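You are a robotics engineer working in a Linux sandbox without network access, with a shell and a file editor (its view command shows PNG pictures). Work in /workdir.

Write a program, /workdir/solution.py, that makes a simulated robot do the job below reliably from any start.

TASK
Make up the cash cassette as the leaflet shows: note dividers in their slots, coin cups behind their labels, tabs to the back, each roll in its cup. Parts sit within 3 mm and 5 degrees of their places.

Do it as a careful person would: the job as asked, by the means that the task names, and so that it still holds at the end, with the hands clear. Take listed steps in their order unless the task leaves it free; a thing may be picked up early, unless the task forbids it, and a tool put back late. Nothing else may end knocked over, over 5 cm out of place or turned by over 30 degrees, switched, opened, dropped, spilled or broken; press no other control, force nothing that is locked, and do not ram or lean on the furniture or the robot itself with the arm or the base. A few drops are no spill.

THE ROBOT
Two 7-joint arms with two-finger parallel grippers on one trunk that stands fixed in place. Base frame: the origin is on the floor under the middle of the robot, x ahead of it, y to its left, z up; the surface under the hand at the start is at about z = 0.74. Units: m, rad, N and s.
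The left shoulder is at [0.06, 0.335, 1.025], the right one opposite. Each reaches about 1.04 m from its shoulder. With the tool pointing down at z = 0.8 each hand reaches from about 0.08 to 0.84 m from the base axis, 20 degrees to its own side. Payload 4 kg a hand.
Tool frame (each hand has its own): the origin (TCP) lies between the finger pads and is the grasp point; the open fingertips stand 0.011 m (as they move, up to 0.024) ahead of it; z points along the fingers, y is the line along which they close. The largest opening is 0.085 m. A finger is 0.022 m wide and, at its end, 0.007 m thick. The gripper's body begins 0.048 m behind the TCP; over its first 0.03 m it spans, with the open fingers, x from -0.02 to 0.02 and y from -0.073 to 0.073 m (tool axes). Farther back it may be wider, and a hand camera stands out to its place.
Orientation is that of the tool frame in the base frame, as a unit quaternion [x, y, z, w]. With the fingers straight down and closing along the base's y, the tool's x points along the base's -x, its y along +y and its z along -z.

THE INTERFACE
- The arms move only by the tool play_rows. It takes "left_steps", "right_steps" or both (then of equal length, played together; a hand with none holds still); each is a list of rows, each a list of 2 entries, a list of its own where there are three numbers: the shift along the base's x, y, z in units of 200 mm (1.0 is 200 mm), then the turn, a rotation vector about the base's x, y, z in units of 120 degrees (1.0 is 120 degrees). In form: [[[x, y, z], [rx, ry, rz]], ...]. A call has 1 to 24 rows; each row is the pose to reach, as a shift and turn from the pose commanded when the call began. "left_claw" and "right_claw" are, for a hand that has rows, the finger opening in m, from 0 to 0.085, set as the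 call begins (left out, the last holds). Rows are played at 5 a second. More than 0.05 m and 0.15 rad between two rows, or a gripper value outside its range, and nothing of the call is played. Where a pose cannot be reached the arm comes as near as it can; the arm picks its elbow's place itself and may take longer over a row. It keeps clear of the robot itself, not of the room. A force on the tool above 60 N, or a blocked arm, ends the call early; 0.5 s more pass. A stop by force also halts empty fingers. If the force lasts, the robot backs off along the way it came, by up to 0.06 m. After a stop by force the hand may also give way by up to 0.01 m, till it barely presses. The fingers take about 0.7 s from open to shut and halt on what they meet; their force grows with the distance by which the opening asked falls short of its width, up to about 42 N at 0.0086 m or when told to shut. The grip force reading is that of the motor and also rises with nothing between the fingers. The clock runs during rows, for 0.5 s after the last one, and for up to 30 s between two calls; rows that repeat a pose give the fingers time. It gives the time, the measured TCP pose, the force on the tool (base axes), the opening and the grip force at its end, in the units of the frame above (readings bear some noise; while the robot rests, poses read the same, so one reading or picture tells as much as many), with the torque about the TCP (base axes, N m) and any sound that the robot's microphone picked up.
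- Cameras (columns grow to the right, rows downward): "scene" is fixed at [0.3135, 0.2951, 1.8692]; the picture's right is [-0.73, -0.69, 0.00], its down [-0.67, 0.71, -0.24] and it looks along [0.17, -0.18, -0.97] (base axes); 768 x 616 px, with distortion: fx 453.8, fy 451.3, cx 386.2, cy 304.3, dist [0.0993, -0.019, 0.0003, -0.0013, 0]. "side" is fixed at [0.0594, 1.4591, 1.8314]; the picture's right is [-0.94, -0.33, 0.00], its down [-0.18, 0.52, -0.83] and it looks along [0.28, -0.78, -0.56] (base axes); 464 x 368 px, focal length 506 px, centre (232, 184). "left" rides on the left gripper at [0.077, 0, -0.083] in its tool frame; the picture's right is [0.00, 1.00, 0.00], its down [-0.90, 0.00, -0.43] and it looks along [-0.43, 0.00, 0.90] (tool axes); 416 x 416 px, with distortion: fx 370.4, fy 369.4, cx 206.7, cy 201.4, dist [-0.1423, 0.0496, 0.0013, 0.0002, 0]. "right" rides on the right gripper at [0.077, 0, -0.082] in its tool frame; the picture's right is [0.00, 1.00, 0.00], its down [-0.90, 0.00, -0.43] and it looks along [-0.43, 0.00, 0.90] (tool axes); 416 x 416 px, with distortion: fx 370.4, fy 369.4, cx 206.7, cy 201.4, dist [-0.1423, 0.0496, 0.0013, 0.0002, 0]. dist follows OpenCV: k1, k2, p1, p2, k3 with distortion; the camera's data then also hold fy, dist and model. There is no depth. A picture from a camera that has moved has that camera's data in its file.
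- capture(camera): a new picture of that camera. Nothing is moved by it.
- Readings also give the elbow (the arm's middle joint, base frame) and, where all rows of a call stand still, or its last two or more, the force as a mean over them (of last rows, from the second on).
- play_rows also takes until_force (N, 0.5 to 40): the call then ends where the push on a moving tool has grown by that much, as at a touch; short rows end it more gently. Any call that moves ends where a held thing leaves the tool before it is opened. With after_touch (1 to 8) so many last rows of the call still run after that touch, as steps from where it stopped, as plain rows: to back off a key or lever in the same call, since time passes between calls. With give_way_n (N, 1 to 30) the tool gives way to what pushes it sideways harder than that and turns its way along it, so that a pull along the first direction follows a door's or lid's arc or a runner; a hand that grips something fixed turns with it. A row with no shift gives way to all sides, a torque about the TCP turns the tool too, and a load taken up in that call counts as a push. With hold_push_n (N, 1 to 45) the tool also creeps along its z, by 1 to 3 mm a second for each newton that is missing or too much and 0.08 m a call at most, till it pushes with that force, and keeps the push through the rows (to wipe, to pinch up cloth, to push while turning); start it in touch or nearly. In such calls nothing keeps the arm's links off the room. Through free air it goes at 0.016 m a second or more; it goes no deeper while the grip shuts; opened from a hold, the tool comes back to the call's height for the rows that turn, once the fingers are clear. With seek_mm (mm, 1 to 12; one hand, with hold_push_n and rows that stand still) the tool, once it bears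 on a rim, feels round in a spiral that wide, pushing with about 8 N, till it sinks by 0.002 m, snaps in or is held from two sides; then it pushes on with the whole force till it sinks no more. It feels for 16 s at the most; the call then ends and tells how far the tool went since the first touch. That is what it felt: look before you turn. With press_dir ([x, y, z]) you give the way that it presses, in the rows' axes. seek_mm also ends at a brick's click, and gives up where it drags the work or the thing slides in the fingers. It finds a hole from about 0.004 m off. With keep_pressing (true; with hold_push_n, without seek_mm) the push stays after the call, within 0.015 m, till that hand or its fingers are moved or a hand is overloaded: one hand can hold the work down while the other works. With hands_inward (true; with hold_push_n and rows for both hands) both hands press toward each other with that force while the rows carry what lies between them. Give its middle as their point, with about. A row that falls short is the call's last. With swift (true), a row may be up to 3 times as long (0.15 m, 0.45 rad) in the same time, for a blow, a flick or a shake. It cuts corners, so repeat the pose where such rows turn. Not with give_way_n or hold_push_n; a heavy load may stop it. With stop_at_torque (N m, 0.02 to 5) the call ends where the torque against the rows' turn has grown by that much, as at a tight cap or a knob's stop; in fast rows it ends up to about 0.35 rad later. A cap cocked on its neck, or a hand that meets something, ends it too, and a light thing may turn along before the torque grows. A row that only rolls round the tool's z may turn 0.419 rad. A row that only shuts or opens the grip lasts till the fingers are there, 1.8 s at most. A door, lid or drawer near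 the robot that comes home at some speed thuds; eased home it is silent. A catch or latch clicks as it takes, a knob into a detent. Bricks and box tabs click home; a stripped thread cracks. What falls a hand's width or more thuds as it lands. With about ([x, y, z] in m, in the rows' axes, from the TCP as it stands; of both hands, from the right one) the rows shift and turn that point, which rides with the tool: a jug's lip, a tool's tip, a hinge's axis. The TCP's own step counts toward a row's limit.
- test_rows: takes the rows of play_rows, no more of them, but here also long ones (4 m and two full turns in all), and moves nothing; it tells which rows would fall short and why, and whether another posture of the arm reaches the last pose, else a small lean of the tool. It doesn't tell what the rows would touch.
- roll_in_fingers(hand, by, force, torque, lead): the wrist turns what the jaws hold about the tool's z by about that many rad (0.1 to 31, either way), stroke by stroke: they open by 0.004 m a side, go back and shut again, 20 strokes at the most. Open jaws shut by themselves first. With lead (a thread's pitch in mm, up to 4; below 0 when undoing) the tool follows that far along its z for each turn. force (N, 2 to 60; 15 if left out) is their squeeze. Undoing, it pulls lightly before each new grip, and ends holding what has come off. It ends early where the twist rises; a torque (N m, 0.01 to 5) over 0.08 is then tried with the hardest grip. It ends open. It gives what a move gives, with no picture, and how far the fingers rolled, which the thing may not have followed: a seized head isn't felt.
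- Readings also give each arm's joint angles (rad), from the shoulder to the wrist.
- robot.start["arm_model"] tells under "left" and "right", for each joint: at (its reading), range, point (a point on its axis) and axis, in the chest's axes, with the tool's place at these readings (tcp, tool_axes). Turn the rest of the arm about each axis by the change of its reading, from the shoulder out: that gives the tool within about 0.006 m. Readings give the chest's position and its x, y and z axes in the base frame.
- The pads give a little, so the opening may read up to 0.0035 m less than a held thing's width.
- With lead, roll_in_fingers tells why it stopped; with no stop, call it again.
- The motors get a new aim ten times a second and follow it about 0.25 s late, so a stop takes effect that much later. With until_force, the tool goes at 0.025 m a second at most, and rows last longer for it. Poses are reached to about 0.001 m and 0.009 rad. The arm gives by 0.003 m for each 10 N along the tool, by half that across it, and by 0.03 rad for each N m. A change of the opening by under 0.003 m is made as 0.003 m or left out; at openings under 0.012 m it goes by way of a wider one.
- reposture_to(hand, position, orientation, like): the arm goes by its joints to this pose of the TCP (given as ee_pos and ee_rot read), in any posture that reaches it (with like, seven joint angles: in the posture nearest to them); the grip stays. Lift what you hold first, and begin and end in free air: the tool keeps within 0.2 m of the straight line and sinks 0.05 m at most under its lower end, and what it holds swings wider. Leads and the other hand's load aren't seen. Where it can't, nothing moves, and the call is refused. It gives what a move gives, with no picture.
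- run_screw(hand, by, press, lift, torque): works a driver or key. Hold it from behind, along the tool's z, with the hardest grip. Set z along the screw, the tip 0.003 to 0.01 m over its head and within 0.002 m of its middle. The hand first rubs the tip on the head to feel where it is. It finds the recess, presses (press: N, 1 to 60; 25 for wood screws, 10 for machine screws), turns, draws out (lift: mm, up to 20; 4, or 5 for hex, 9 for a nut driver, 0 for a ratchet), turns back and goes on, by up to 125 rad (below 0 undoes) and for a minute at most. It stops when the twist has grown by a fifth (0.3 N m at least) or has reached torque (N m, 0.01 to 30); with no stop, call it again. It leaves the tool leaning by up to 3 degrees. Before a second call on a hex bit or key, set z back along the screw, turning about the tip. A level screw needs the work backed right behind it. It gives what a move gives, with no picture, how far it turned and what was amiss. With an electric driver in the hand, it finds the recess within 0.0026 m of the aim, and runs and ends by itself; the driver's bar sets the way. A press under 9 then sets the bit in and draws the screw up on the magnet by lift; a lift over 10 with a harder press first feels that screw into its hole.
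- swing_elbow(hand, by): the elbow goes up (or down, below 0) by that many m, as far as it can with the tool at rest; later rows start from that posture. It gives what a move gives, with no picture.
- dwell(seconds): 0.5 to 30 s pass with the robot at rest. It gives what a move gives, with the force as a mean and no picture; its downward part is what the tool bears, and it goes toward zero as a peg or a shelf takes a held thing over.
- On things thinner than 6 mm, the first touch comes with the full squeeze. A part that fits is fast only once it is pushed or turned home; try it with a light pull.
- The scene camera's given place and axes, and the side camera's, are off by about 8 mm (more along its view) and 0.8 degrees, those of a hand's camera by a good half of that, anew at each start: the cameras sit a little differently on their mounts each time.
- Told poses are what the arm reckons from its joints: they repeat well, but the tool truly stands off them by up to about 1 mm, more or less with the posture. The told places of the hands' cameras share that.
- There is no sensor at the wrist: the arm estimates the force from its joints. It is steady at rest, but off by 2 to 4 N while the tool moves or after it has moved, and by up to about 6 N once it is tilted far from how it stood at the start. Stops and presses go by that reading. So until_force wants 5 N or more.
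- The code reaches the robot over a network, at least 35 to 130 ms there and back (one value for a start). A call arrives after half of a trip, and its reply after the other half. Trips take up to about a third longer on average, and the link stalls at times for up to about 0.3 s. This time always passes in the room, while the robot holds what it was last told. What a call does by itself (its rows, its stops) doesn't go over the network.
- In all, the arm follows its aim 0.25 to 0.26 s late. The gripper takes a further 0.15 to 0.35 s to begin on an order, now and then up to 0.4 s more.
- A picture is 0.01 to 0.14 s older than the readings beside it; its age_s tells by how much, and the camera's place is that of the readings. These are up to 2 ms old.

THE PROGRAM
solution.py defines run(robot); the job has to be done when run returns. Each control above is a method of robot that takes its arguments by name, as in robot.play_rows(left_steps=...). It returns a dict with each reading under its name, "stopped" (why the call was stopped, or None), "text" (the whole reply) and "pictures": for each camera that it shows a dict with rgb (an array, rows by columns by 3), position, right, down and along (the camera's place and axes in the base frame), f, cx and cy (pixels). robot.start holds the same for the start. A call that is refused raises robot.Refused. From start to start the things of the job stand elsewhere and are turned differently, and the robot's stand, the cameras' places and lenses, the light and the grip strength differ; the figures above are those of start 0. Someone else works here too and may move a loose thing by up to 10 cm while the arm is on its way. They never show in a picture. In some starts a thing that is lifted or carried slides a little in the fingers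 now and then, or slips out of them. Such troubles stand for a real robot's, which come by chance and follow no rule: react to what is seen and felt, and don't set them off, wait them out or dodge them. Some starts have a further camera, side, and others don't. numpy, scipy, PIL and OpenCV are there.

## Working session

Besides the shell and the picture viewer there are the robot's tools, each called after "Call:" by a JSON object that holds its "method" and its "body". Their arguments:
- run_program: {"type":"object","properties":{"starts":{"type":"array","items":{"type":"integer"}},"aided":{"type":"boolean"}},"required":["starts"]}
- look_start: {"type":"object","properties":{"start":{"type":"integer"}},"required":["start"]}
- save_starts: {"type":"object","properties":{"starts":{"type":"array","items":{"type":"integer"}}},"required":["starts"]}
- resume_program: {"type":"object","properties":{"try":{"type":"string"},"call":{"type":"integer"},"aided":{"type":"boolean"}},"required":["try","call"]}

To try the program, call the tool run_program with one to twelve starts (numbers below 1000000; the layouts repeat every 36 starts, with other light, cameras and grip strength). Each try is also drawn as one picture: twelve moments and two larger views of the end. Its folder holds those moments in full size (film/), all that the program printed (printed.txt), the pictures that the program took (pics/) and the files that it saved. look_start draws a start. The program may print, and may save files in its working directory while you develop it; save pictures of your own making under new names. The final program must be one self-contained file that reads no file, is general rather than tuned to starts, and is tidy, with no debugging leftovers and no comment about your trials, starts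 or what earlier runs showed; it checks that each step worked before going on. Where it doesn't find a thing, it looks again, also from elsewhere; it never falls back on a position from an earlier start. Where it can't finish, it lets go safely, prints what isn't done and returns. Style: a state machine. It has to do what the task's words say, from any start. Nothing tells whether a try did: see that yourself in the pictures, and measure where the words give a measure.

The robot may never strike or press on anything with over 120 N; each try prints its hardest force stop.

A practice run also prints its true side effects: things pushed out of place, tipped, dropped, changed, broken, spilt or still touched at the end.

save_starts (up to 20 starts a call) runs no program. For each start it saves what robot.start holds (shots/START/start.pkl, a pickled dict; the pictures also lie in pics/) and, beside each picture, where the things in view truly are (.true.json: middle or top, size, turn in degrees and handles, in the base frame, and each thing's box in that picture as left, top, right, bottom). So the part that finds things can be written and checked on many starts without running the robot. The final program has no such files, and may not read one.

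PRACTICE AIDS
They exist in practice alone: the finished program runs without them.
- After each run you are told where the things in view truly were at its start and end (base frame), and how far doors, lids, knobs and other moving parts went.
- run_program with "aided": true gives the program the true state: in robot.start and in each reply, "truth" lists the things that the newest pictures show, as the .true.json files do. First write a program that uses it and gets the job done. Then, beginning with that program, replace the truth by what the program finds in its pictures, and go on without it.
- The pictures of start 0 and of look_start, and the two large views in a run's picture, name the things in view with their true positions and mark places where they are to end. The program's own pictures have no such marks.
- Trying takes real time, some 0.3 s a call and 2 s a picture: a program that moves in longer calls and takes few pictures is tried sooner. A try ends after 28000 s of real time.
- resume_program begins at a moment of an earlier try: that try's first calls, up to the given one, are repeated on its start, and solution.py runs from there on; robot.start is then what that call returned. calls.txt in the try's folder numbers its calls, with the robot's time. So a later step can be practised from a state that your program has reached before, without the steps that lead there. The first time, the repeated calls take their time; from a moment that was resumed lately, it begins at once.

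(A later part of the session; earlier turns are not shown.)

```bash
cd /workdir && cat src/30* src/40*
```

```text
# ---------------------------------------------------------------- pictures and model fitting

def tip_reach(opening):
    """How far the fingertips stand ahead of the TCP: the fingers swing on links."""
    link = 0.0571
    return 0.024 - link + np.sqrt(link ** 2 - (opening / 2 - 0.0063) ** 2)


def finger_boxes(opening):
    tip, half = tip_reach(opening) / MM, opening / 2 / MM
    return np.array([solid for s in (-1, 1) for solid in (
        box(-11, 11, s * half, s * (half + 7.5), tip - 38, tip),
        box(-14, 14, s * half, s * (half + 16), tip - 46, tip - 30),
        box(-19, 19, s * half, s * (half + 34), tip - 60, tip - 44),
        box(-19, 19, s * half, s * (half * 0.55 + 50), tip - 76, tip - 56))])


def direction_of(run):
    """Which of the 12 directions of the edge maps lies across an edge that runs this way."""
    return np.rint(np.arctan2(run[..., 0], -run[..., 1]) * 12 / np.pi).astype(int) % 12


class Mount:
    """How a camera truly sits, as a correction to its told pose, and what it makes of white."""

    def __init__(self):
        self.error = np.eye(4)
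        self.white = np.ones(3, np.float32)


class View:
    def __init__(self, picture, mount, tool, opening):
        self.told = frame(picture["position"], Rotation.from_matrix(
            np.c_[picture["right"], picture["down"], picture["along"]]).as_matrix())
        self.mount, self.covers, self.tints = mount, [], {}
        self.cover(finger_boxes(opening), tool)
        self.focal = np.array([picture["f"], picture.get("fy", picture["f"])])
        self.centre = np.array([picture["cx"], picture["cy"]])
        self.lens = np.asarray(picture.get("dist", np.zeros(5)))
        self.rgb = cv2.GaussianBlur(np.asarray(picture["rgb"], np.float32) / 255, (0, 0), 0.7)
        self.size = np.array(self.rgb.shape[1::-1])

    @property
    def pose(self):
        return self.told @ self.mount.error

    def cover(self, boxes, pose):
        """Note a part of the robot that stands in the picture."""
        self.covers.append((boxes, inverse(self.told) @ pose))

    def project(self, points):
        local = carry(inverse(self.pose), points)
        depth = np.maximum(local[..., 2], 1e-3)
        x, y = local[..., 0] / depth, local[..., 1] / depth
        k1, k2, p1, p2, k3 = self.lens
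        r = np.minimum(x * x + y * y, 2.0)
        gain = 1 + r * (k1 + r * (k2 + r * k3))
        bent = np.stack([x * gain + 2 * p1 * x * y + p2 * (r + 2 * x * x),
                         y * gain + 2 * p2 * x * y + p1 * (r + 2 * y * y)], -1)
        return bent * self.focal + self.centre

    def ground(self, pixel, height):
        """The point at that height which shows at the pixel."""
        bent = (np.asarray(pixel, float) - self.centre) / self.focal
        ray = self.pose[:3, :3] @ np.r_[cv2.undistortPoints(bent[None, None], np.eye(3), self.lens)[0, 0], 1]
        return self.pose[:3, 3] + ray * (height - self.pose[2, 3]) / min(ray[2], -0.2)

    @cached_property
    def hsv(self):
        """Hue, saturation and brightness, free of the cast and with the table's brightness near 1."""
        return cv2.cvtColor(cv2.GaussianBlur(self.rgb, (0, 0), 1) / self.mount.white, cv2.COLOR_RGB2HSV)

    def tint(self, colour):
        """How like the colour each pixel is, as one layer."""
        if colour not in self.tints:
            self.tints[colour] = colour.likeness(self.hsv).astype(np.float32)[None]
        return self.tints[colour]

    @cached_property
    def edge_maps(self):
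        """For each of 12 directions, how clear an edge lies across it near each pixel."""
        right, down = (cv2.Sobel(self.rgb, cv2.CV_32F, *order) / 8 for order in ((1, 0), (0, 1)))
        power = (right ** 2 + down ** 2).mean(2)
        maps = []
        for angle in np.arange(12) * np.pi / 12:
            part = ((right * np.cos(angle) + down * np.sin(angle)) ** 2).mean(2)
            level = (part / (part + 0.018 ** 2) * (part / (power + 1e-9)) ** 4).astype(np.float32)
            maps.append(cv2.GaussianBlur(cv2.dilate(level, np.ones((3, 3))), (0, 0), 1.3))
        return np.array(maps)

    @cached_property
    def segments(self):
        """The ends, in pixels, of the straight edges in the picture."""
        detector = cv2.createLineSegmentDetector(cv2.LSD_REFINE_STD, 1.0, 0.6, 1.0)
        found = [detector.detect((layer * 255).astype(np.uint8))[0] for layer in (self.rgb.max(2), self.rgb.min(2))]
        ends = np.vstack([np.zeros((0, 1, 4))] + [lines for lines in found if lines is not None]).reshape(-1, 2, 2)
        return ends[np.linalg.norm(ends[:, 0] - ends[:, 1], axis=1) > 24]

    def look_up(self, layers, layer, pixels):
        """The values at the pixels; outside the picture, 0."""
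        at = np.rint(pixels).astype(int)
        within = np.clip(at, 0, self.size - 1)
        return layers[layer, within[..., 1], within[..., 0]] * (at == within).all(-1)

    def edginess(self, points, along):
        """How clear an edge the picture has at each of the points, running that way."""
        pixels = self.project(points)
        return self.look_up(self.edge_maps, direction_of(self.project(points + along * MM) - pixels), pixels)

    def colours(self, pixels):
        grid = np.clip(pixels, -10, 3000).astype(np.float32).reshape(len(pixels), -1, 2)
        found = cv2.remap(self.rgb, grid, None, cv2.INTER_LINEAR, borderMode=cv2.BORDER_REPLICATE)
        return found.reshape(*pixels.shape[:-1], 3)

    def shows(self, points, others=()):
        """Which points lie in the picture, behind neither the robot nor one of the others."""
        pixels = self.project(points)
        seen = ((pixels > 4) & (pixels < self.size - 5)).all(1)
        covers = [(shape.boxes, pose, 0.8 * MM) for shape, pose in others]
        covers += [(boxes, self.told @ pose, 2 * MM) for boxes, pose in self.covers]
        for boxes, pose, margin in covers:
            back = inverse(pose)
            seen[seen] = ~hidden(carry(back, points[seen]), carry(back, self.pose[:3, 3]), boxes, margin)
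        return seen


class Trace:
    """A shape's edges laid into a view, and how strong an edge the picture has beside each."""
    STEP = 0.5

    def __init__(self, view, shape, pose, reach, others=()):
        edges = shape.edges(carry(inverse(pose), view.pose[:3, 3]), pose[2, :3])
        whole = max(len(edges.points), 1)
        edges = edges[view.shows(carry(pose, edges.points), others)]
        spots = carry(pose, edges.points)
        pixels = view.project(spots)
        moves = np.stack([(view.project(spots + axis * 1e-5) - pixels) / 1e-5 for axis in pose[:3, :3].T], 2)
        run = np.einsum("nij,nj->ni", moves, edges.along)
        keep = np.linalg.norm(run, axis=1) > 0.12 * np.linalg.norm(moves, axis=(1, 2))
        edges, moves, run, self.pixels = edges[keep], moves[keep], unit(run[keep]), pixels[keep]
        self.view, self.edges, self.share = view, edges, len(self.pixels) / whole
        self.normals = run[:, ::-1] * [1, -1]
        across = np.einsum("ni,nij->nj", self.normals, moves)
        self.slopes = np.c_[across, np.cross(edges.points, across)]
        away = np.outer(1 / carry(inverse(view.pose), spots[keep])[:, 2], view.pose[:3, 2] @ pose[:3, :3])
        self.recession = np.c_[away, np.cross(edges.points, away)]
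        self.offsets = np.arange(-np.ceil(reach), np.ceil(reach) + 0.1, self.STEP)
        self.strength = np.zeros((0, len(self.offsets)))
        if len(self.pixels):
            self.strength = self._strength(run, np.sign((across * edges.brighter).sum(1)))

    def _strength(self, run, sign):
        steps = np.r_[self.offsets[0] - self.STEP, self.offsets, self.offsets[-1] + self.STEP]
        line = self.pixels[:, None] + steps[:, None] * self.normals[:, None]
        colours = sum(self.view.colours(line + k * run[:, None]) for k in (-1.5, 0, 1.5)) / 3
        change = colours[:, 2:] - colours[:, :-2]
        return np.sqrt((change ** 2).mean(2)) * (change.sum(2) * sign[:, None] >= 0)

    def _peaks(self):
        """From 0 to 1, how clear the edge is at each offset (but the outermost) where there is one."""
        before, here, after = self.strength[:, :-2], self.strength[:, 1:-1], self.strength[:, 2:]
        return np.where((here > before) & (here >= after) & (here > 0.009), here / (here + 0.025), 0)

    def votes(self, twists, blur):
        """How well the edges would sit after each of these small changes of the pose."""
        if not len(self.pixels):
            return np.zeros(len(twists))
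        level = cv2.dilate(self._peaks().astype(np.float32), np.ones((1, 2 * int(blur / self.STEP) + 1)))
        level = cv2.GaussianBlur(level, (0, 1), blur / self.STEP)
        moves = self.slopes @ twists.T / (1 + self.recession @ twists.T)
        index = np.rint((moves - self.offsets[1]) / self.STEP).astype(np.intp)
        return np.take_along_axis(level, np.clip(index, 0, level.shape[1] - 1), 1).sum(0)

    def matches(self):
        """For each point the offset in pixels to the nearest clear edge, and a weight."""
        peaks = self._peaks()
        best = (peaks * np.exp(-(self.offsets[1:-1] / self.offsets[-1]) ** 2 * 1.5)).argmax(1)
        rows = np.arange(len(peaks))
        a, b, c = (self.strength[rows, best + k] for k in range(3))
        fine = np.clip(0.5 * (c - a) / np.maximum(2 * b - a - c, 1e-9), -1, 1)
        return self.offsets[best + 1] + fine * self.STEP, peaks[rows, best]


@dataclass
class Fit:
    pose: np.ndarray
    quality: float = 0.0   # the share of the edges in view that agree with the pictures
    clarity: float = 0.0   # the same, with faint edges counting less
    share: float = 0.0     # the share of the edges that is in view


FLAT = np.array([10 * MM, 10 * MM, 0, 0, 0, 10 * DEG])
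FREE = np.array([10 * MM, 10 * MM, 10 * MM, 10 * DEG, 10 * DEG, 10 * DEG])


def search(views, shape, pose, span, others=(), count=1, budget=8000):
    """The best distinct poses on a grid that spans so much, along and about the shape's own axes."""
    slopes = np.vstack([Trace(view, shape, pose, 1, others).slopes for view in views])
    if len(slopes) < 8:
        return [pose]
    sweep = np.percentile(np.abs(slopes), 90, axis=0) * span
    pitch = 1.0
    while np.prod(2 * np.ceil(sweep / pitch) + 1) > budget:
        pitch *= 1.1
    axes = [np.linspace(-s, s, 2 * int(np.ceil(w / pitch)) + 1) for s, w in zip(span, sweep)]
    twists = np.stack(np.meshgrid(*axes), -1).reshape(-1, 6)
    reach = min((np.abs(slopes) @ span).max() + 3, 120)
    votes = sum(Trace(view, shape, pose, reach, others).votes(twists, 0.45 * pitch) for view in views)
    found = []
    for _ in range(count):
        best = twists[votes.argmax()]
        found.append(pose @ twist(best))
        votes[(np.abs(twists - best) <= 0.3 * span).all(1)] = 0
    return found


def refine(views, shape, pose, slack, others=(), reaches=(4, 3, 2, 2)):
    """Draw the shape's edges onto those in the pictures; slack tells how freely the pose may move."""
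    start = pose
    for reach in reaches:
        traces = [Trace(view, shape, pose, reach, others) for view in views]
        slopes = np.vstack([trace.slopes for trace in traces])
        if len(slopes) < 8:
            return Fit(pose)
        leeway = np.maximum(np.linalg.norm(slopes[:, :3], axis=1) * 0.35 * MM, 1)
        slopes = slopes * slack
        gaps, weights = np.hstack([trace.matches() for trace in traces])
        gone = untwist(inverse(start) @ pose) / np.maximum(slack, 1e-9) * (slack > 0)
        step = np.zeros(6)
        for width in (reach, reach / 2, reach / 4, reach / 4):
            trust = weights / (1 + ((gaps - slopes @ step) / width / leeway) ** 2)
            step = np.linalg.solve(slopes.T @ (slopes * trust[:, None]) + 4 * np.eye(6),
                                   slopes.T @ (gaps * trust) - 4 * gone)
        pose = pose @ twist(step * slack)
    miss = np.abs(gaps - slopes @ step) / leeway
    return Fit(pose, np.mean((weights > 0) & (miss < 1)), np.mean(weights * np.exp(-miss ** 2 / 2)),
               max(trace.share for trace in traces))


def locate(views, shape, pose, span, others=(), slack=None, guesses=1, play=0.0):
    """The best fit within the span, and some play; of two that are nearly as good, the one nearer to the pose."""
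    slack = span + play if slack is None else slack
    starts = search(views, shape, pose, span, others, guesses) + [pose] * (guesses > 1)
    fits = [refine(views, shape, search(views, shape, start, np.maximum(span * 0.25, play), others)[0], slack, others)
            for start in starts]
    return max(fits, key=lambda fit: fit.clarity * (
        1 - 0.06 * np.linalg.norm(untwist(inverse(pose) @ fit.pose)[span > 0] / span[span > 0])))


def calibrate(views, poses):
    """Solve for the camera's mount and the cassette's pose from views of it from several sides."""
    mount, first = views[0].mount, poses[0]
    values = np.r_[untwist(mount.error), first[:2, 3], heading(first)]

    def place(values):
        return shift(*values[6:8], TABLE) @ turn(z=values[8])

    def misses(values):
        mount.error = twist(values[:6])
        rows = [values[:6] / [0.004, 0.004, 0.006, 0.008, 0.008, 0.008]]
        for trace, (gaps, weights) in found:
            pixels = trace.view.project(carry(place(values), trace.edges.points))
            rows.append((((pixels - trace.pixels) * trace.normals).sum(1) - gaps) * weights)
        return np.concatenate(rows)

    traces = [Trace(view, CASSETTE, pose, 2) for view, pose in zip(views, poses)]
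    found = [(trace, trace.matches()) for trace in traces]
    values = least_squares(misses, values, loss="soft_l1", x_scale=0.01).x
    mount.error = twist(values[:6])
    return place(values)


@dataclass(frozen=True)
class Colour:
    """Ranges of hue (degrees), saturation and brightness."""
    hue: tuple = (0, 360)
    vivid: tuple = (0.33, 1.0)
    shade: tuple = (0.15, 2.0)

    def likeness(self, hsv):
        ranges = np.array([self.hue, self.vivid, self.shade], np.float32)
        beyond = np.abs(wrap(hsv - ranges.mean(1), 360)) - np.ptp(ranges, axis=1) / 2
        return np.exp(-((np.maximum(beyond, 0) / (5, 0.08, 0.08)) ** 2).sum(-1))

    def share(self, view, points):
        """How much of what shows of these points has the colour."""
        columns, rows = np.rint(view.project(points[view.shows(points)])).astype(int).T
        return self.likeness(view.hsv[rows, columns]).mean() if len(rows) else 0.0


def candidates(view, shape, colour, stance, count, turns, known=(), tile=60):
    """Rough poses beside the known things at which the shape might show, in that stance."""
    tint = view.tint(colour)[0].copy()
    for other, pose in known:
        outline = view.project(carry(pose, np.vstack([corners(solid) for solid in other.boxes])))
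        cv2.fillConvexPoly(tint, cv2.convexHull(np.clip(outline, -3000, 3000).astype(np.int32)), 0)
    layers = np.concatenate([view.edge_maps, tint[None]])
    found = []
    for top, left in itertools.product(range(0, view.size[1], tile), range(0, view.size[0], tile)):
        rows, columns = np.nonzero(cv2.blur(tint[top:top + tile, left:left + tile], (9, 9))[::3, ::3] > 0.25)
        if not len(rows):
            continue
        pixels = np.c_[columns * 3 + left, rows * 3 + top]
        for angle in np.arange(turns) * 10 * DEG:
            pose = turn(z=angle) @ stance
            middle = carry(pose, shape.core).mean(0)
            anchor = view.ground(pixels.mean(0), middle[2])
            posed = shift(*(anchor - middle)) @ pose
            edges = shape.edges(carry(inverse(posed), view.pose[:3, 3]), posed[2, :3])
            edges = edges[::max(len(edges.points) // 50, 1)]
            marks = view.project(carry(posed, np.vstack([edges.points, shape.core])))
            n = len(edges.points)
            run = view.project(carry(posed, edges.points + edges.along * MM)) - marks[:n]
            values = view.look_up(layers, np.r_[direction_of(run), [12] * len(shape.core)],
                                  pixels[:, None] + marks - view.project(anchor))
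            scores = values[:, :n].mean(1) * (0.3 + values[:, n:].mean(1))
            found.append((scores.max(), pixels[scores.argmax()], pose, middle))
    return distinct((shift(*(view.ground(pixel, middle[2]) - middle)) @ pose
                     for _, pixel, pose, middle in sorted(found, key=lambda entry: -entry[0])), count, 12 * MM, 25 * DEG)


def lines_in_space(views, colour, longest, count=50):
    """Straight edges with the colour beside them on which the views agree, as frames whose x runs along them."""
    heights, steps = TABLE + np.arange(-2, 125, 1.5)[:, None] * MM, np.linspace(0.05, 0.95, 7)[:, None]
    found = []
    for view in views:
        for start, end in view.segments:
            pixels, aside = start + steps * (end - start), unit(end - start)[::-1] * (3, -3)
            if max(view.look_up(view.tint(colour), 0, pixels + side).mean() for side in (aside, -aside)) < 0.3:
                continue
            starts, ends = np.broadcast_arrays(view.ground(start, heights)[:, None], view.ground(end, heights))
            fits = np.linalg.norm(ends - starts, axis=2) < longest + 6 * MM
            starts, runs = starts[fits][:, None], (ends - starts)[fits][:, None]
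            if not fits.any():
                continue
            scores = np.prod([other.edginess(starts + steps * runs, unit(runs)).mean(1) + 0.1
                              for other in views if other is not view], 0)
            best = scores.argmax()
            way, length = unit(runs[best, 0]), np.linalg.norm(runs[best])
            way *= np.sign(way[0] + way[1] * 0.6)
            side = unit(np.cross(UP, way))
            found.append((scores[best] * np.sqrt(length), length,
                          frame(starts[best, 0] + runs[best, 0] / 2, np.c_[way, side, np.cross(way, side)])))
    found.sort(key=lambda entry: -entry[0])
    kept = distinct((line for _, _, line in found), count, 5 * MM, 4 * DEG)
    return [(line, length) for _, length, line in found if any(line is other for other in kept)]


def laid_on_lines(views, shape, colour, ridges):
    """Guesses, each a pose and shifts of it: one of the shape's long ridges is laid on each line and rolled."""
    longest = np.ptp(shape.bounds[:, 0])
    for line, length in lines_in_space(views, colour, longest):
        play = max(longest - length, 0) / 2
        slides = np.outer(np.linspace(-play, play, int(play / 0.002) + 1), line[:3, 0])
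        for roll, ridge in itertools.product(np.arange(0, 360, 9) * DEG, ridges):
            pose = line @ turn(x=roll) @ inverse(ridge)
            if carry(pose, shape.core)[:, 2].min() > TABLE - 4 * MM:
                yield pose, slides


def slid_along_sight(views, shape, colour):
    """Guesses for a roll: where one seems to lie level in a view, it may be nearer or farther, and pitched."""
    for view in views:
        for pose in candidates(view, shape, colour, shift(z=TABLE + 0.035), 10, 18):
            sight = unit(view.pose[:3, 3] - pose[:3, 3])
            for pitch in np.arange(-60, 61, 7.5) * DEG:
                pitched = pose @ turn(*unit(np.cross(sight @ pose[:3, :3], (1, 0, 0))) * pitch)
                yield pitched, np.array([(sight * nearer + pose[:3, 0] * along) * MM for nearer, along
                                         in itertools.product(range(-30, 46, 3), range(-15, 16, 3))])


def ranked_guesses(views, shape, colour, guesses):
    """The best pose of each guess, in the order of how well outline and colour agree with all the views."""
    found = []
    for pose, slides in guesses:
        edginess = likeness = 0
        for view in views:
            edges = shape.edges(carry(inverse(pose), view.pose[:3, 3]), pose[2, :3], 3)
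            edginess += view.edginess(carry(pose, edges.points) + slides[:, None], edges.along @ pose[:3, :3].T).mean(1)
            likeness += view.look_up(view.tint(colour), 0, view.project(carry(pose, shape.core) + slides[:, None])).mean(1)
        scores = edginess * (1 + likeness)
        found.append((scores.max(), frame(slides[scores.argmax()]) @ pose))
    return [pose for _, pose in sorted(found, key=lambda entry: -entry[0])]


# ---------------------------------------------------------------- the arms

DOWN = np.diag([1.0, -1.0, -1.0, 1.0])  # fingers down, the camera on the far side
SHOULDER = np.array([0.06, 0.33, 1.025])
UPPER_ARM, FOREARM, WRIST_TO_TCP = 0.4208, 0.3143, 0.3095
JOINT_LIMITS = np.array([2.9, 2.1, 2.9, 2.42, 2.9, 1.95, 2.7])
FULL_STRETCH = 0.722
ELBOW_OUT = 35 * DEG
WIDE = 0.085
FAST, STEADY, SLOW, CREEP = 0.045, 0.025, 0.006, 0.002  # m per row
TOUCH = 8.0
PLUMB = 25 * DEG  # the pitch at which the camera looks straight down


def hand_boxes(opening):
    """Fingers, knuckles, body, camera and wrist, in the tool's frame."""
    knuckle = 62 + opening / 8 / MM
    return np.vstack([finger_boxes(opening), [
        box(-20, 20, -knuckle, knuckle, -95, -48), box(-40, 40, -45, 45, -140, -76),
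        box(-65, 0, -25, 25, -145, -90), box(40, 102, -22, 22, -118, -74),
        box(-48, 80, -48, 48, -360, -140)]])


def attitude(spin=0.0, pitch=0.0):
    """The hand turned about the upright, its fingers pitched toward the side of its camera."""
    return turn(z=spin) @ DOWN @ turn(y=pitch)


class Arm:
    def __init__(self, robot, name, readings):
        self.robot, self.name, self.readings = robot, name, readings
        self.side = 1 if name == "left" else -1
        self.mount = Mount()
        self.camera = inverse(self.pose) @ self.look().told
        self.rest = shift(0.36, 0.58 * self.side, 1.08) @ DOWN

    def read(self, what):
        return np.asarray(self.readings[f"{self.name}_{what}"], float)

    @property
    def pose(self):
        return frame(self.read("ee_pos"), Rotation.from_quat(self.read("ee_rot")).as_matrix())

    @property
    def opening(self):
        return float(self.read("gripper_width"))

    def look(self):
        self.readings.update(self.robot.capture(camera=self.name))
        return View(self.readings["pictures"][self.name], self.mount, self.pose, self.opening)

    def wrist(self, pose):
        """The wrist as seen from the shoulder; the right arm is the left one's mirror image."""
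        return carry(pose, (0, 0, -WRIST_TO_TCP)) * (1, self.side, 1) - SHOULDER

    def posture(self, pose):
        """The joint angles that reach the pose with the elbow up and out, or None."""
        wrist = self.wrist(pose)
        stretch = np.linalg.norm(wrist)
        if not 0.2 < stretch < FULL_STRETCH:
            return None
        way = wrist / stretch
        out = unit(np.cross(UP, way))
        ahead = (UPPER_ARM ** 2 - FOREARM ** 2 + stretch ** 2) / (2 * stretch)
        elbow = way * ahead + np.sqrt(UPPER_ARM ** 2 - ahead ** 2) * (
            np.cross(way, out) * np.cos(ELBOW_OUT) + out * np.sin(ELBOW_OUT))
        joints, link = [], Rotation.identity()
        for bone in (elbow, wrist - elbow):
            x, y, z = link.inv().apply(unit(bone))
            joints += [np.arctan2(y, x), np.arccos(z)]
            link = link * Rotation.from_euler("ZY", joints[-2:])
        mirror = np.diag([1, self.side, 1])
        axes = link.as_matrix().T @ mirror @ pose[:3, :3] @ mirror
        joints += [np.arctan2(axes[1, 2], axes[0, 2]), np.arccos(np.clip(axes[2, 2], -1, 1)),
                   np.arctan2(-axes[2, 1], axes[2, 0])]
        joints[0] *= -1
        return np.array(joints) if np.all(np.abs(joints) < JOINT_LIMITS) else None

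    def strain(self, pose):
        """0 for a pose that is reached with ease, about 1 for an awkward one, endless beyond reach."""
        joints = self.posture(pose)
        if joints is None:
            return np.inf
        stretch = np.linalg.norm(self.wrist(pose))
        return np.maximum([(stretch - 0.69) / 0.03, (0.36 - stretch) / 0.06, abs(joints[4]) - 1.2,
                           (0.6 - joints[5]) / 0.3, (abs(joints[6]) - 1.5) / 1.2], 0).sum()

    def viewpoint(self, target, distance, axes):
        """The tool's pose, with these axes, at which the camera looks at the target from that far."""
        return shift(*(target - carry(axes @ self.camera, (0, 0, distance)))) @ axes

    def _call(self, control, **arguments):
        try:
            self.readings.update(control(**arguments))
        except self.robot.Refused:
            return False
        return not self.readings["stopped"]

    def _play(self, poses, start, claw=None, **options):
        rows = [[((pose[:3, 3] - start[:3, 3]) / 0.2).tolist(),
                 (untwist(pose @ inverse(start))[3:] / (120 * DEG)).tolist()] for pose in poses]
        options[f"{self.name}_steps"] = rows
        if claw is not None:
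            options[f"{self.name}_claw"] = float(claw)
        return self._call(self.robot.play_rows, **options)

    def leg(self, start, goal, pace, turning=0.125):
        """Eased rows from start to goal; the hand spins the way round that its last joint allows."""
        leans = [lean(pose @ DOWN) for pose in (start, goal)]
        spins = [heading(levelled(pose @ DOWN)) for pose in (start, goal)]
        now, then = self.posture(start), self.posture(goal)
        rough = 0 if now is None or then is None else self.side * (now[6] - then[6])
        first = np.r_[start[:3, 3], leans[0][:2], spins[0]]
        change = np.r_[goal[:3, 3], leans[1][:2], spins[1]] - first
        change[5] = rough + wrap(change[5] - rough)
        rows = max(np.linalg.norm(change[:3]) / pace, np.linalg.norm(change[3:]) / min(turning, 12 * pace))
        count = int(np.ceil(rows)) + 2
        speeds = np.minimum(np.minimum(np.arange(count), np.arange(count)[::-1]) + 1, 3)
        return [shift(*v[:3]) @ turn(*v[3:5]) @ attitude(v[5])
                for v in first + np.outer(np.cumsum(speeds) / speeds.sum(), change)]

    def move(self, *goals, pace=FAST, **options):
        """Go through the goals and come to rest; False where the arm was stopped or fell short."""
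        start, poses = self.pose, []
        for before, goal in zip((start,) + goals, goals):
            if not near(before, goal, 0.1 * MM, 0.05 * DEG):
                poses += self.leg(before, goal, pace, 0.25) + [goal] if options.get("swift") else self.leg(before, goal, pace)
        poses.append(goals[-1])
        for chunk in np.array_split(poses, np.ceil(len(poses) / 24)):
            if not self._play(chunk, start, **options):
                return False
            start = chunk[-1]
            if not near(self.pose, start, 8 * MM, 3 * DEG):
                return False
        return True

    def feel(self, *goals, pace=SLOW, force=TOUCH):
        """Move, but stop at a touch; True where the way was free."""
        return self.move(*goals, pace=pace, until_force=force)

    def set_fingers(self, opening):
        self._play([self.pose] * 2, self.pose, claw=opening)

    def straighten(self, pose):
        """Go to a pose in free air by the joints, so as to arrive in the usual posture."""
        return self._call(self.robot.reposture_to, hand=self.name, position=pose[:3, 3].tolist(),
                          orientation=Rotation.from_matrix(pose[:3, :3]).as_quat().tolist(),
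                          like=self.posture(pose).tolist())

    def is_twisted(self):
        usual = self.posture(self.pose)
        return usual is None or np.abs(self.read("joint angles") - usual)[[1, 3, 4, 5, 6]].max() > 0.5
```

```bash
cd /workdir && cat src/50* src/60*
```

```text
# ---------------------------------------------------------------- the things and how to hold them

COINS = ("1 ct", "2 ct", "5 ct", "10 ct", "20 ct", "50 ct", "1 euro", "2 euro")
HUES = ((-10, 9), (200, 232), (15, 36), (105, 150), (42, 68), (262, 305))  # from 5 ct upward
NEUTRAL = (0.0, 0.2)
DARK = Colour(vivid=NEUTRAL, shade=(0.0, 0.6))
CUP_COLOURS = [Colour(vivid=NEUTRAL, shade=(0.72, 2.0)), Colour(vivid=NEUTRAL, shade=(0.28, 0.62)),
               *map(Colour, HUES)]
ROLL_COLOURS = [Colour(vivid=NEUTRAL, shade=(0.95, 2.0)), Colour(vivid=NEUTRAL, shade=(0.5, 0.95)),
                *map(Colour, HUES[:2]), Colour((20, 48), (0.42, 1.0), (0.9, 2.0)), *map(Colour, HUES[3:])]
AHEAD, LEFT = np.eye(3)[:2]
HALF_TURN = turn(z=np.pi)
OVERTURN = turn(x=np.pi)


def both_ways(*values):
    return [0] * (0 in values) + [value * sign for value in values if value for sign in (1, -1)]


PITCHES = both_ways(0, 8, 16, 24, 32, 40)
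ALL_PITCHES = both_ways(0, 15, 30, 45, 60, 75, 90)


@dataclass(eq=False)
class Grasp:
    pose: np.ndarray    # of the tool, in the frame of the thing
    width: float
    opening: float
    cost: float
    grope: float = 0.0  # so much deeper the fingers go, unless they touch what it lies on


def pinches(tip, closing, width, opening, cost=0.0, approach=-UP, pitches=PITCHES, grope=0.0):
    """Grasps that close along a line, with the fingers' foremost corner as deep as the tip (all in mm)."""
    for across, pitch in itertools.product((closing, -closing), pitches):
        middle = (np.array(tip) - approach * 11 * abs(np.sin(pitch * DEG))) * MM
        pose = frame(middle, np.c_[np.cross(across, approach), across, approach]) @ turn(y=pitch * DEG)
        yield Grasp(pose @ shift(z=-tip_reach(width * MM)), width * MM, opening * MM,
                    cost + (abs(pitch) + max(-pitch, 0) / 2) / 30, grope * MM)


class Thing:
    """A part that has a seat in the cassette."""
    hand = "right"
    turns = 18      # steps of 10 degrees until it looks the same again
    drop = 0.0      # from how high above its seat it may be let go
    sure = 0.7      # the share of its edges that has to agree with a picture
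    coloured = 0.45  # the share of it that has to show its colour
    leeway = np.array([2 * MM, 2 * MM, 0])  # an offset that doesn't count, since its seat encloses it
    freedom = np.ones(6)
    stance = np.eye(4)
    ridges = ()

    def __init__(self, name, shape, colour, seat):
        self.name, self.shape, self.colour, self.seat = name, shape, colour, seat
        self.pose, self.missing, self.seated = None, True, False
        self.tries = self.postponed = 0
        self.misgrasps = []  # poses of the tool at which a grasp failed
        self.stray = False  # it may lie any way up, and on anything

    def twins(self, pose):
        """The poses that are as good as this one."""
        return [pose, pose @ HALF_TURN]

    def rivals(self, pose):
        """The poses that a picture may pass off as this one."""
        return [pose]

    def guesses(self, views):
        return laid_on_lines(views, self.shape, self.colour, self.ridges)

    def fit(self, views, poses, span, others, guesses=1, play=0.0):
        """The best fit near any of the poses; the first of them is favoured."""
        fits = [locate(views, self.shape, pose, span * self.freedom, others, None, guesses, play * self.freedom)
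                for pose in poses]
        return max(fits, key=lambda fit: fit.quality + 0.015 * (fit is fits[0]))

    def routes(self, goal):
        """The ways by which it may be carried, the best first, each as its poses on the way."""
        return [[goal]]

    def entry(self, attempt):
        """The way from just above the cassette's walls into the seat, relative to the seat."""
        return [shift(z=(WALL + 4 - FLOOR) * MM)]

    def tint(self, views, pose):
        return np.median([self.colour.share(view, carry(pose, self.shape.core)) for view in views])

    def foot(self, pose):
        return carry(pose, corners(self.shape.bounds))[:, 2].min()

    def middle(self, pose):
        return carry(pose, self.shape.bounds.mean(0))

    def off_seat(self):
        """How far its middle is from its place, and by what angle it is turned from it."""
        off = (self.middle(self.pose) - self.middle(self.seat)) @ self.seat[:3, :3]
        return (np.linalg.norm(np.maximum(np.abs(off) - self.leeway, 0)),
                min(apart(self.seat, pose)[1] for pose in self.twins(self.pose)))

    def is_in_view(self, views):
        return np.mean([view.shows(carry(self.pose, self.shape.core)) for view in views]) > 0.9

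    def is_home(self):
        return not self.missing and bool(np.all(np.less(self.off_seat(), (2.8 * MM, 4.5 * DEG))))


class Divider(Thing):
    sure = 0.6
    coloured = 0.25
    leeway = np.array([12 * MM, 0, 0])
    stance = turn(x=np.pi / 2)
    ridges = [shift(z=24 * MM)]

    def __init__(self, name, seat):
        super().__init__(f"{name} note divider", DIVIDER, Colour(vivid=NEUTRAL, shade=(0.55, 2.0)), seat)

    def rivals(self, pose):
        return [rival for rival in (pose, pose @ OVERTURN) if rival[2, 2] > -0.8]

    def grasps(self):
        for x in both_ways(0, 15, 30):
            yield from pinches((x, 0, -4), LEFT, 3, 18, abs(x) / 40)

    def rare_grasps(self):
        """By its faces from any edge, and from edge to edge."""
        for x, side, depth in itertools.product(both_ways(0, 22, 44, 60), (1, -1), (28, 15)):
            yield from pinches((x, 0, side * (24 - depth)), LEFT, 3, 16, abs(x) / 30 + (28 - depth) / 20,
                               -side * UP, ALL_PITCHES)
        for x, side, skew in itertools.product(both_ways(0, 20, 40, 56), (1, -1), np.array(both_ways(0, 10, 20)) * DEG):
            _, approach, closing = turn(x=skew)[:3, :3].T * side
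            width = 48 * np.cos(skew) + 3 * abs(np.sin(skew))
            yield from pinches(x * AHEAD + approach * (24 * abs(np.sin(skew)) - 1.5), closing, width, width + 10,
                               1.5 + abs(x) / 60 + abs(skew) * 4, approach, both_ways(0, 12, 25), 9)

    def entry(self, attempt):
        """The far corner goes in first and slides up to the wall; then the near corner swings in."""
        corner, extra = shift(77.4 * MM, 0, -24 * MM), 0.5 * (attempt % 3)
        steps = [(-2.5, 4, 4), (-2.5, -6, 4), (0.8 + extra, -6, 4), (1 + extra, -6, 0), (0.3 + extra, -8, 0)]
        return [shift(x * MM, 0, (WALL - FLOOR + z) * MM) @ corner @ turn(y=tilt * DEG) @ inverse(corner)
                for x, z, tilt in steps]


class Cup(Thing):
    hand = "left"
    turns = 36
    drop = 12 * MM
    ridges = [shift(0, y * MM, z * MM) @ turn(z=angle) for y in (-19.5, 19.5) for z in (1, RIM) for angle in (0, np.pi)]

    def __init__(self, coin, seat):
        super().__init__(f"{COINS[coin]} cup", CUP, CUP_COLOURS[coin], seat)

    def twins(self, pose):
        return [pose]

    def rivals(self, pose):
        return [pose, pose @ HALF_TURN]

    def grasps(self):
        for x, y in itertools.product(both_ways(0, 20), both_ways(18.7)):
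            yield from pinches((x, y, RIM - 17), LEFT, 2.5, 13, abs(x) / 50)
        yield from pinches((53.7, 0, TAB - 25), AHEAD, 2.5, 13, 1.0)
        yield from pinches((-53.7, 0, RIM - 16), AHEAD, 2.5, 13, 2.0)

    def rare_grasps(self):
        """By the end of a side wall, by the tab from the side, and round the body."""
        for x, y in itertools.product(both_ways(36), both_ways(18.7)):
            yield from pinches((x, y, RIM - 14), LEFT, 2.5, 13, 1.2, pitches=ALL_PITCHES)
        for y in both_ways(0, 6):
            yield from pinches((53.7, y, TAB - 21), AHEAD, 2.5, 13, 1.0, pitches=ALL_PITCHES)
        for x, side in itertools.product(both_ways(0, 20, 38), (1, -1)):
            yield from pinches((x, 0, RIM / 2 - 9 * side), LEFT, 40, 50, 2.5, -side * UP, ALL_PITCHES)
            yield from pinches((x, -10 * side, RIM / 2), UP, RIM, RIM + 10, 2.5, -side * LEFT, ALL_PITCHES)


class Roll(Thing):
    drop = 34 * MM
    freedom = np.array([1, 1, 1, 0, 1, 1])

    def __init__(self, coin, cup):
        shape = ROLLS[coin]
        super().__init__(f"{COINS[coin]} roll", shape, ROLL_COLOURS[coin],
                         cup.seat @ shift(z=3.8 * MM + shape.radius))
        self.leeway = np.array([52 * MM - shape.length / 2, 17 * MM - shape.radius, 2 * MM])

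    def twins(self, pose):
        upright = pose @ turn(x=np.arctan2(-pose[2, 1], pose[2, 2]))
        return [twin @ turn(x=angle * DEG) for twin in super().twins(upright)
                for angle in (both_ways(0, 15, 30, 60, 90) if self.stray else [0])]

    def guesses(self, views):
        return slid_along_sight(views, self.shape, self.colour)

    def routes(self, goal):
        """Across the cups, so that it can't fall into a wrong one."""
        goal = goal @ shift(x=-5 * MM)
        aside = carry(inverse(goal), self.pose[:3, 3])[1]
        across = [[goal @ shift(y=aside) @ quarter, goal @ quarter, goal]
                  for quarter in (turn(z=np.pi / 2), turn(z=-np.pi / 2))]
        return across * bool(abs(aside) > 0.03) + [[goal]]

    def grasps(self):
        radius = self.shape.radius / MM
        for depth in (min(radius - 2, 10), radius - 4.6):
            yield from pinches((0, 0, -depth), LEFT, 2 * radius, 2 * radius + 9, (10 - depth) / 2)

    def rare_grasps(self):
        """Off its middle, steeply, and from end to end."""
        radius, length = self.shape.radius / MM, self.shape.length / MM
        for x, depth in itertools.product(np.linspace(5 - length / 2, length / 2 - 5, 11), (12, radius - 2, 3)):
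            yield from pinches((x, 0, -depth), LEFT, 2 * radius, 2 * radius + 7, 1 + abs(x) / 15 + (12 - depth) / 3,
                               pitches=[pitch for pitch in ALL_PITCHES if abs(pitch) < 8 * depth])
        if length < 80:
            yield from pinches((0, 0, -4), AHEAD, length, min(length + 10, 85), 4.0)


# ---------------------------------------------------------------- what is known of the table

TABLE_TOP = np.array([box(-2000, 2000, -2000, 2000, -100, 0)])
LEAFLET = np.array([box(0, 300, -215, 360, 0, 300)])  # all the room that it may take up
LEAFLET_FOOT = shift(180 * MM) @ turn(y=18 * DEG)
MAT_CELL = np.array([box(-55, 55, -26, 26, 0, 10), box(-24, 24, -10.3, 10.3, 10, 13)])
ON_MAT = 9.7 * MM
SNUG = np.array([2 * MM, 2 * MM, 1.5 * MM, 0.4 * DEG, 0.4 * DEG, 0.4 * DEG])
NUDGE = np.array([5 * MM, 5 * MM, 0, 0, 0, 1.5 * DEG])


def on_table(pose):
    return shift(*pose[:2, 3], TABLE) @ turn(z=heading(pose))


def loaded_rack(slots):
    return Solid([*RACK.boxes, *(carry(slot, DIVIDER.boxes[0]) for slot in slots)])


class Scene:
    def __init__(self, cassette, bays):
        self.cassette = self.middle = cassette
        dividers = [Divider(name, cassette @ shift(SLOT_MIDDLE * MM, y * MM, (FLOOR + 24) * MM))
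                    for name, y in zip(("right", "middle", "left"), SLOT_SIDES[::-1])]
        cups = [Cup(coin, cassette @ shift(BAY_MIDDLE * MM, BAY_SIDES[bay] * MM, FLOOR * MM))
                for coin, bay in enumerate(bays)]
        self.things = dividers + cups + [Roll(coin, cup) for coin, cup in enumerate(cups)]
        self.racked = dict(zip(dividers, RACK_SLOTS))
        self.rack = self.rack_home = None
        self.rack_missing = True
        self.mat = []

    def parts(self, *without):
        """The shapes that may hide something, with their poses."""
        parts = [(thing.shape, thing.pose) for thing in self.things
                 if thing.pose is not None and not (thing.stray and thing.missing) and thing not in without]
        if self.rack is not None and RACK not in without:
            parts.append((RACK, self.rack))
        return parts if CASSETTE in without else parts + [(CASSETTE, self.cassette)]

    def bulk(self, *without, leaflet=True):
        """All that a hand has to keep clear of."""
        return Bulk([(shape.boxes, pose) for shape, pose in self.parts(*without)]
                    + [(MAT_CELL, pose) for pose in self.mat]
                    + [(TABLE_TOP, self.middle)] + [(LEAFLET, self.middle @ LEAFLET_FOOT)] * leaflet)

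    def _sight_cassette(self, view):
        return locate([view], CASSETTE, on_table(self.cassette), NUDGE, self.parts(CASSETTE), SNUG)

    def move_cassette(self, pose):
        change, self.cassette = pose @ inverse(self.cassette), pose
        for thing in self.things:
            thing.seat = change @ thing.seat
            if thing.seated:
                thing.pose = change @ thing.pose

    def _seek_cassette(self, view):
        """Fits of the cassette, with all that sits in it, wherever it may be in the view."""
        known, fits = self.cassette, []
        for fit in cassette_sightings(view):
            self.move_cassette(fit.pose)
            fits.append(self._sight_cassette(view))
        self.move_cassette(known)
        return [fit for fit in fits if fit.quality > 0.7 and fit.share > 0.15]

    def follow_cassette(self, close, wide):
        """Find the cassette in a wide view, then more exactly in a close one; the wide one is shifted to agree."""
        rough = self._sight_cassette(wide)
        if rough.quality < 0.7:
            rough = max([rough, *self._seek_cassette(wide)], key=lambda fit: fit.quality)
        if rough.quality < 0.5:
            return False
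        self.move_cassette(rough.pose)
        fine = self._sight_cassette(close)
        if fine.quality > 0.35 and near(fine.pose, rough.pose, 4 * MM, 1.2 * DEG):
            self.move_cassette(fine.pose)
            wide.told = fine.pose @ inverse(rough.pose) @ wide.told
        return True

    def update(self, view, things):
        """Follow those of the things that should show in the view, and look for the missing ones."""
        if any(thing in self.racked for thing in things):
            self.follow_rack(view)
        things = [thing for thing in things if thing not in self.racked and not thing.stray]
        for thing in things:
            if thing.pose is not None and view.shows(carry(thing.pose, thing.shape.core)).all():
                fit = thing.fit([view], thing.rivals(thing.pose), FLAT * 0.6, self.parts(thing))
                thing.missing = fit.quality < thing.sure - 0.08 or thing.tint([view], fit.pose) < 0.25
                if not thing.missing:
                    thing.pose = fit.pose
        sightings = [(merit, thing, pose) for thing in things if thing.missing
                     for merit, pose in self._sightings(view, thing)]
        for _, thing, pose in sorted(sightings, key=lambda sighting: -sighting[0]):
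            if thing.missing and self._is_vacant(thing, pose):
                if isinstance(thing, Roll) and thing.pose is None:
                    self.mat.append(on_table(pose))
                thing.pose, thing.missing = pose, False

    def _sightings(self, view, thing):
        stance = raised(thing.stance, TABLE + ON_MAT * isinstance(thing, Roll) - thing.foot(thing.stance))
        known = [(other.shape, other.pose) for other in self.things if not other.missing]
        for pose in candidates(view, thing.shape, thing.colour, stance, 5, thing.turns, known):
            fit = thing.fit([view], thing.rivals(pose), FLAT * 0.7, known)
            tint = thing.tint([view], fit.pose)
            if fit.quality > thing.sure and fit.share > 0.7 and tint > 0.3:
                yield fit.quality * (0.5 + tint), fit.pose

    def survey(self, views, wanted):
        """From views of one spot, see how the wanted thing and all others there lie; gives those things."""
        fit = locate(views, CASSETTE, on_table(self.cassette), NUDGE, self.parts(CASSETTE), SNUG)
        if fit.quality > 0.6 and fit.share > 0.2:
            self.move_cassette(fit.pose)
        things = [wanted] + [thing for thing in self.things if thing is not wanted and thing not in self.racked
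                             and thing.pose is not None and thing.is_in_view(views)]
        for thing in things:
            self._examine(views, thing)
        return things

    def _examine(self, views, thing):
        fit = self._follow(views, thing)
        if fit.quality < (0.9 if thing.stray else thing.sure):
            fit = max([fit, *self._discover(views, thing)], key=lambda fit: fit.quality)
        thing.missing = fit.quality < (0.7 if thing.missing else 0.5)
        upset = (thing.missing or thing.stray or thing.seated
                 or not any(near(twin, thing.pose, 3 * MM, 4 * DEG) for twin in thing.twins(fit.pose)))
        if upset and not thing.missing:
            thing.pose = thing.twins(fit.pose)[0]
        thing.seated = thing.is_home()
        thing.stray = upset and not thing.seated

    def _follow(self, views, thing):
        if thing.pose is None:
            return Fit(None)
        fit = thing.fit(views, thing.rivals(thing.pose), FREE * 0.3, self.parts(thing), 3)
        return fit if self._is_likely(views, thing, fit, 0.4) else Fit(None)

    def _discover(self, views, thing):
        others = self.parts(thing)
        poses = (pose for pose in ranked_guesses(views, thing.shape, thing.colour, thing.guesses(views))
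                 if self._is_vacant(thing, pose))
        fits = [thing.fit(views, [pose], FREE * 0.4, others) for pose in distinct(poses, 30, 8 * MM, 14 * DEG)]
        fits = sorted((fit for fit in fits if self._is_likely(views, thing, fit)), key=lambda fit: -fit.quality)
        fits = [thing.fit(views, [pose], FREE * 0.3, others, 3) for fit in fits[:3] for pose in thing.rivals(fit.pose)]
        return [fit for fit in fits if fit.quality > 0.7 and self._is_likely(views, thing, fit)]

    def _is_likely(self, views, thing, fit, strictness=1.0):
        """Whether enough of it shows, in its colour, where nothing else is."""
        fixed = Bulk([(CASSETTE.boxes, self.cassette), (TABLE_TOP, self.middle)])
        return (fit.share > 0.45 * strictness and thing.tint(views, fit.pose) > thing.coloured * strictness
                and fixed.room(thing.shape.boxes, fit.pose) > -7 * MM and self._is_vacant(thing, fit.pose))

    def is_barred(self, thing):
        """Whether a stray thing lies over its seat."""
        return any(Bulk([(other.shape.boxes, other.pose)]).room(thing.shape.boxes, thing.seat, UP * 0.1) < MM
                   for other in self.things if other.stray and not other.missing and other is not thing)

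    def _is_vacant(self, thing, pose):
        """Whether the place is on the table and not taken; a roll may lie in a cup."""
        ahead, aside, _ = carry(inverse(self.middle), pose[:3, 3])
        return -0.2 < ahead < 0.4 and abs(aside) < 0.8 and not any(
            inside(carry(inverse(other.pose) @ pose, thing.shape.core), other.shape.bounds[None], MM).mean() > 0.35
            for other in self.things
            if not other.missing and other is not thing and {type(thing), type(other)} != {Cup, Roll})

    def follow_rack(self, view):
        """Find the rack by its outline with the dividers that stand in it."""
        shape, others = loaded_rack(self.racked.values()), self.parts(RACK, *self.racked)
        fits = [] if self.rack is None else [locate([view], shape, self.rack, FLAT, others)]
        if not fits or fits[0].quality < 0.72:
            fits += [locate([view], shape, pose, FLAT * 0.7, others)
                     for pose in candidates(view, shape, DARK, shift(z=TABLE) @ HALF_TURN, 5, 18, others)]
        fits = [fit for fit in fits if fit.share > 0.7 and fit.quality > 0.6]
        self.rack_missing = not fits
        if fits:
            self.rack = max(fits, key=lambda fit: fit.quality).pose
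            self.rack_home = self.rack if self.rack_home is None else self.rack_home
        for divider, slot in self.racked.items():
            divider.missing = self.rack_missing
            if fits:
                divider.pose = self.rack @ slot


def cassette_sightings(view):
    span = np.array([15 * MM, 15 * MM, 15 * MM, 0, 0, 6 * DEG])
    fits = [locate([view], CASSETTE, pose, span, slack=FREE)
            for pose in candidates(view, CASSETTE, DARK, shift(z=TABLE), 3, 36, tile=140)]
    if fits:
        best = max(fits, key=lambda fit: fit.quality)
        fits += [locate([view], CASSETTE, best.pose @ shift(y=y * MM), span / 2, slack=FREE) for y in (44, -44)]
    return fits


def find_cassette(view):
    fits = [fit for fit in cassette_sightings(view) if fit.quality > 0.55 and fit.share > 0.4]
    return max(fits, key=lambda fit: fit.quality).pose if fits else None


def white_of(view, cassette):
    """The colour of white: its cast from the cassette's grey floor, its brightness from the table."""
    floor = carry(cassette, lattice(box(0, 100, -160, 160, FLOOR, FLOOR), (9, 15, 1)))
    grey = np.median(view.colours(view.project(floor)), 0)
    return (grey * np.percentile((view.rgb / grey).max(2), 90)).astype(np.float32)


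def read_labels(views, cassette):
    """For each coin its bay. The labels have the cups' colours; of the two pale ones, 1 ct has dark print."""
    costs = []
    for label in LABELS:
        points = carry(cassette, lattice(label, (9, 21, 1)))
        paper = np.abs(np.arange(len(points)) % 21 - 10) > 8
        view = max(views, key=lambda view: view.shows(points).mean() - apart(view.pose, cassette)[0] / 10)
        rgb = view.colours(view.project(points)) / view.mount.white
        hue, saturation, _ = cv2.cvtColor(rgb.mean(0)[None, None], cv2.COLOR_RGB2HSV)[0, 0]
        ink = rgb.mean(1).reshape(9, 21)[2:7, 4:17].mean() / rgb[paper].mean() - 1
        costs.append([saturation * 5 + ink, saturation * 5 - ink]
                     + [abs(wrap(hue - np.mean(hues), 360)) / 30 * min(saturation * 5, 1) for hues in HUES])
    return linear_sum_assignment(np.transpose(costs))[1]
```

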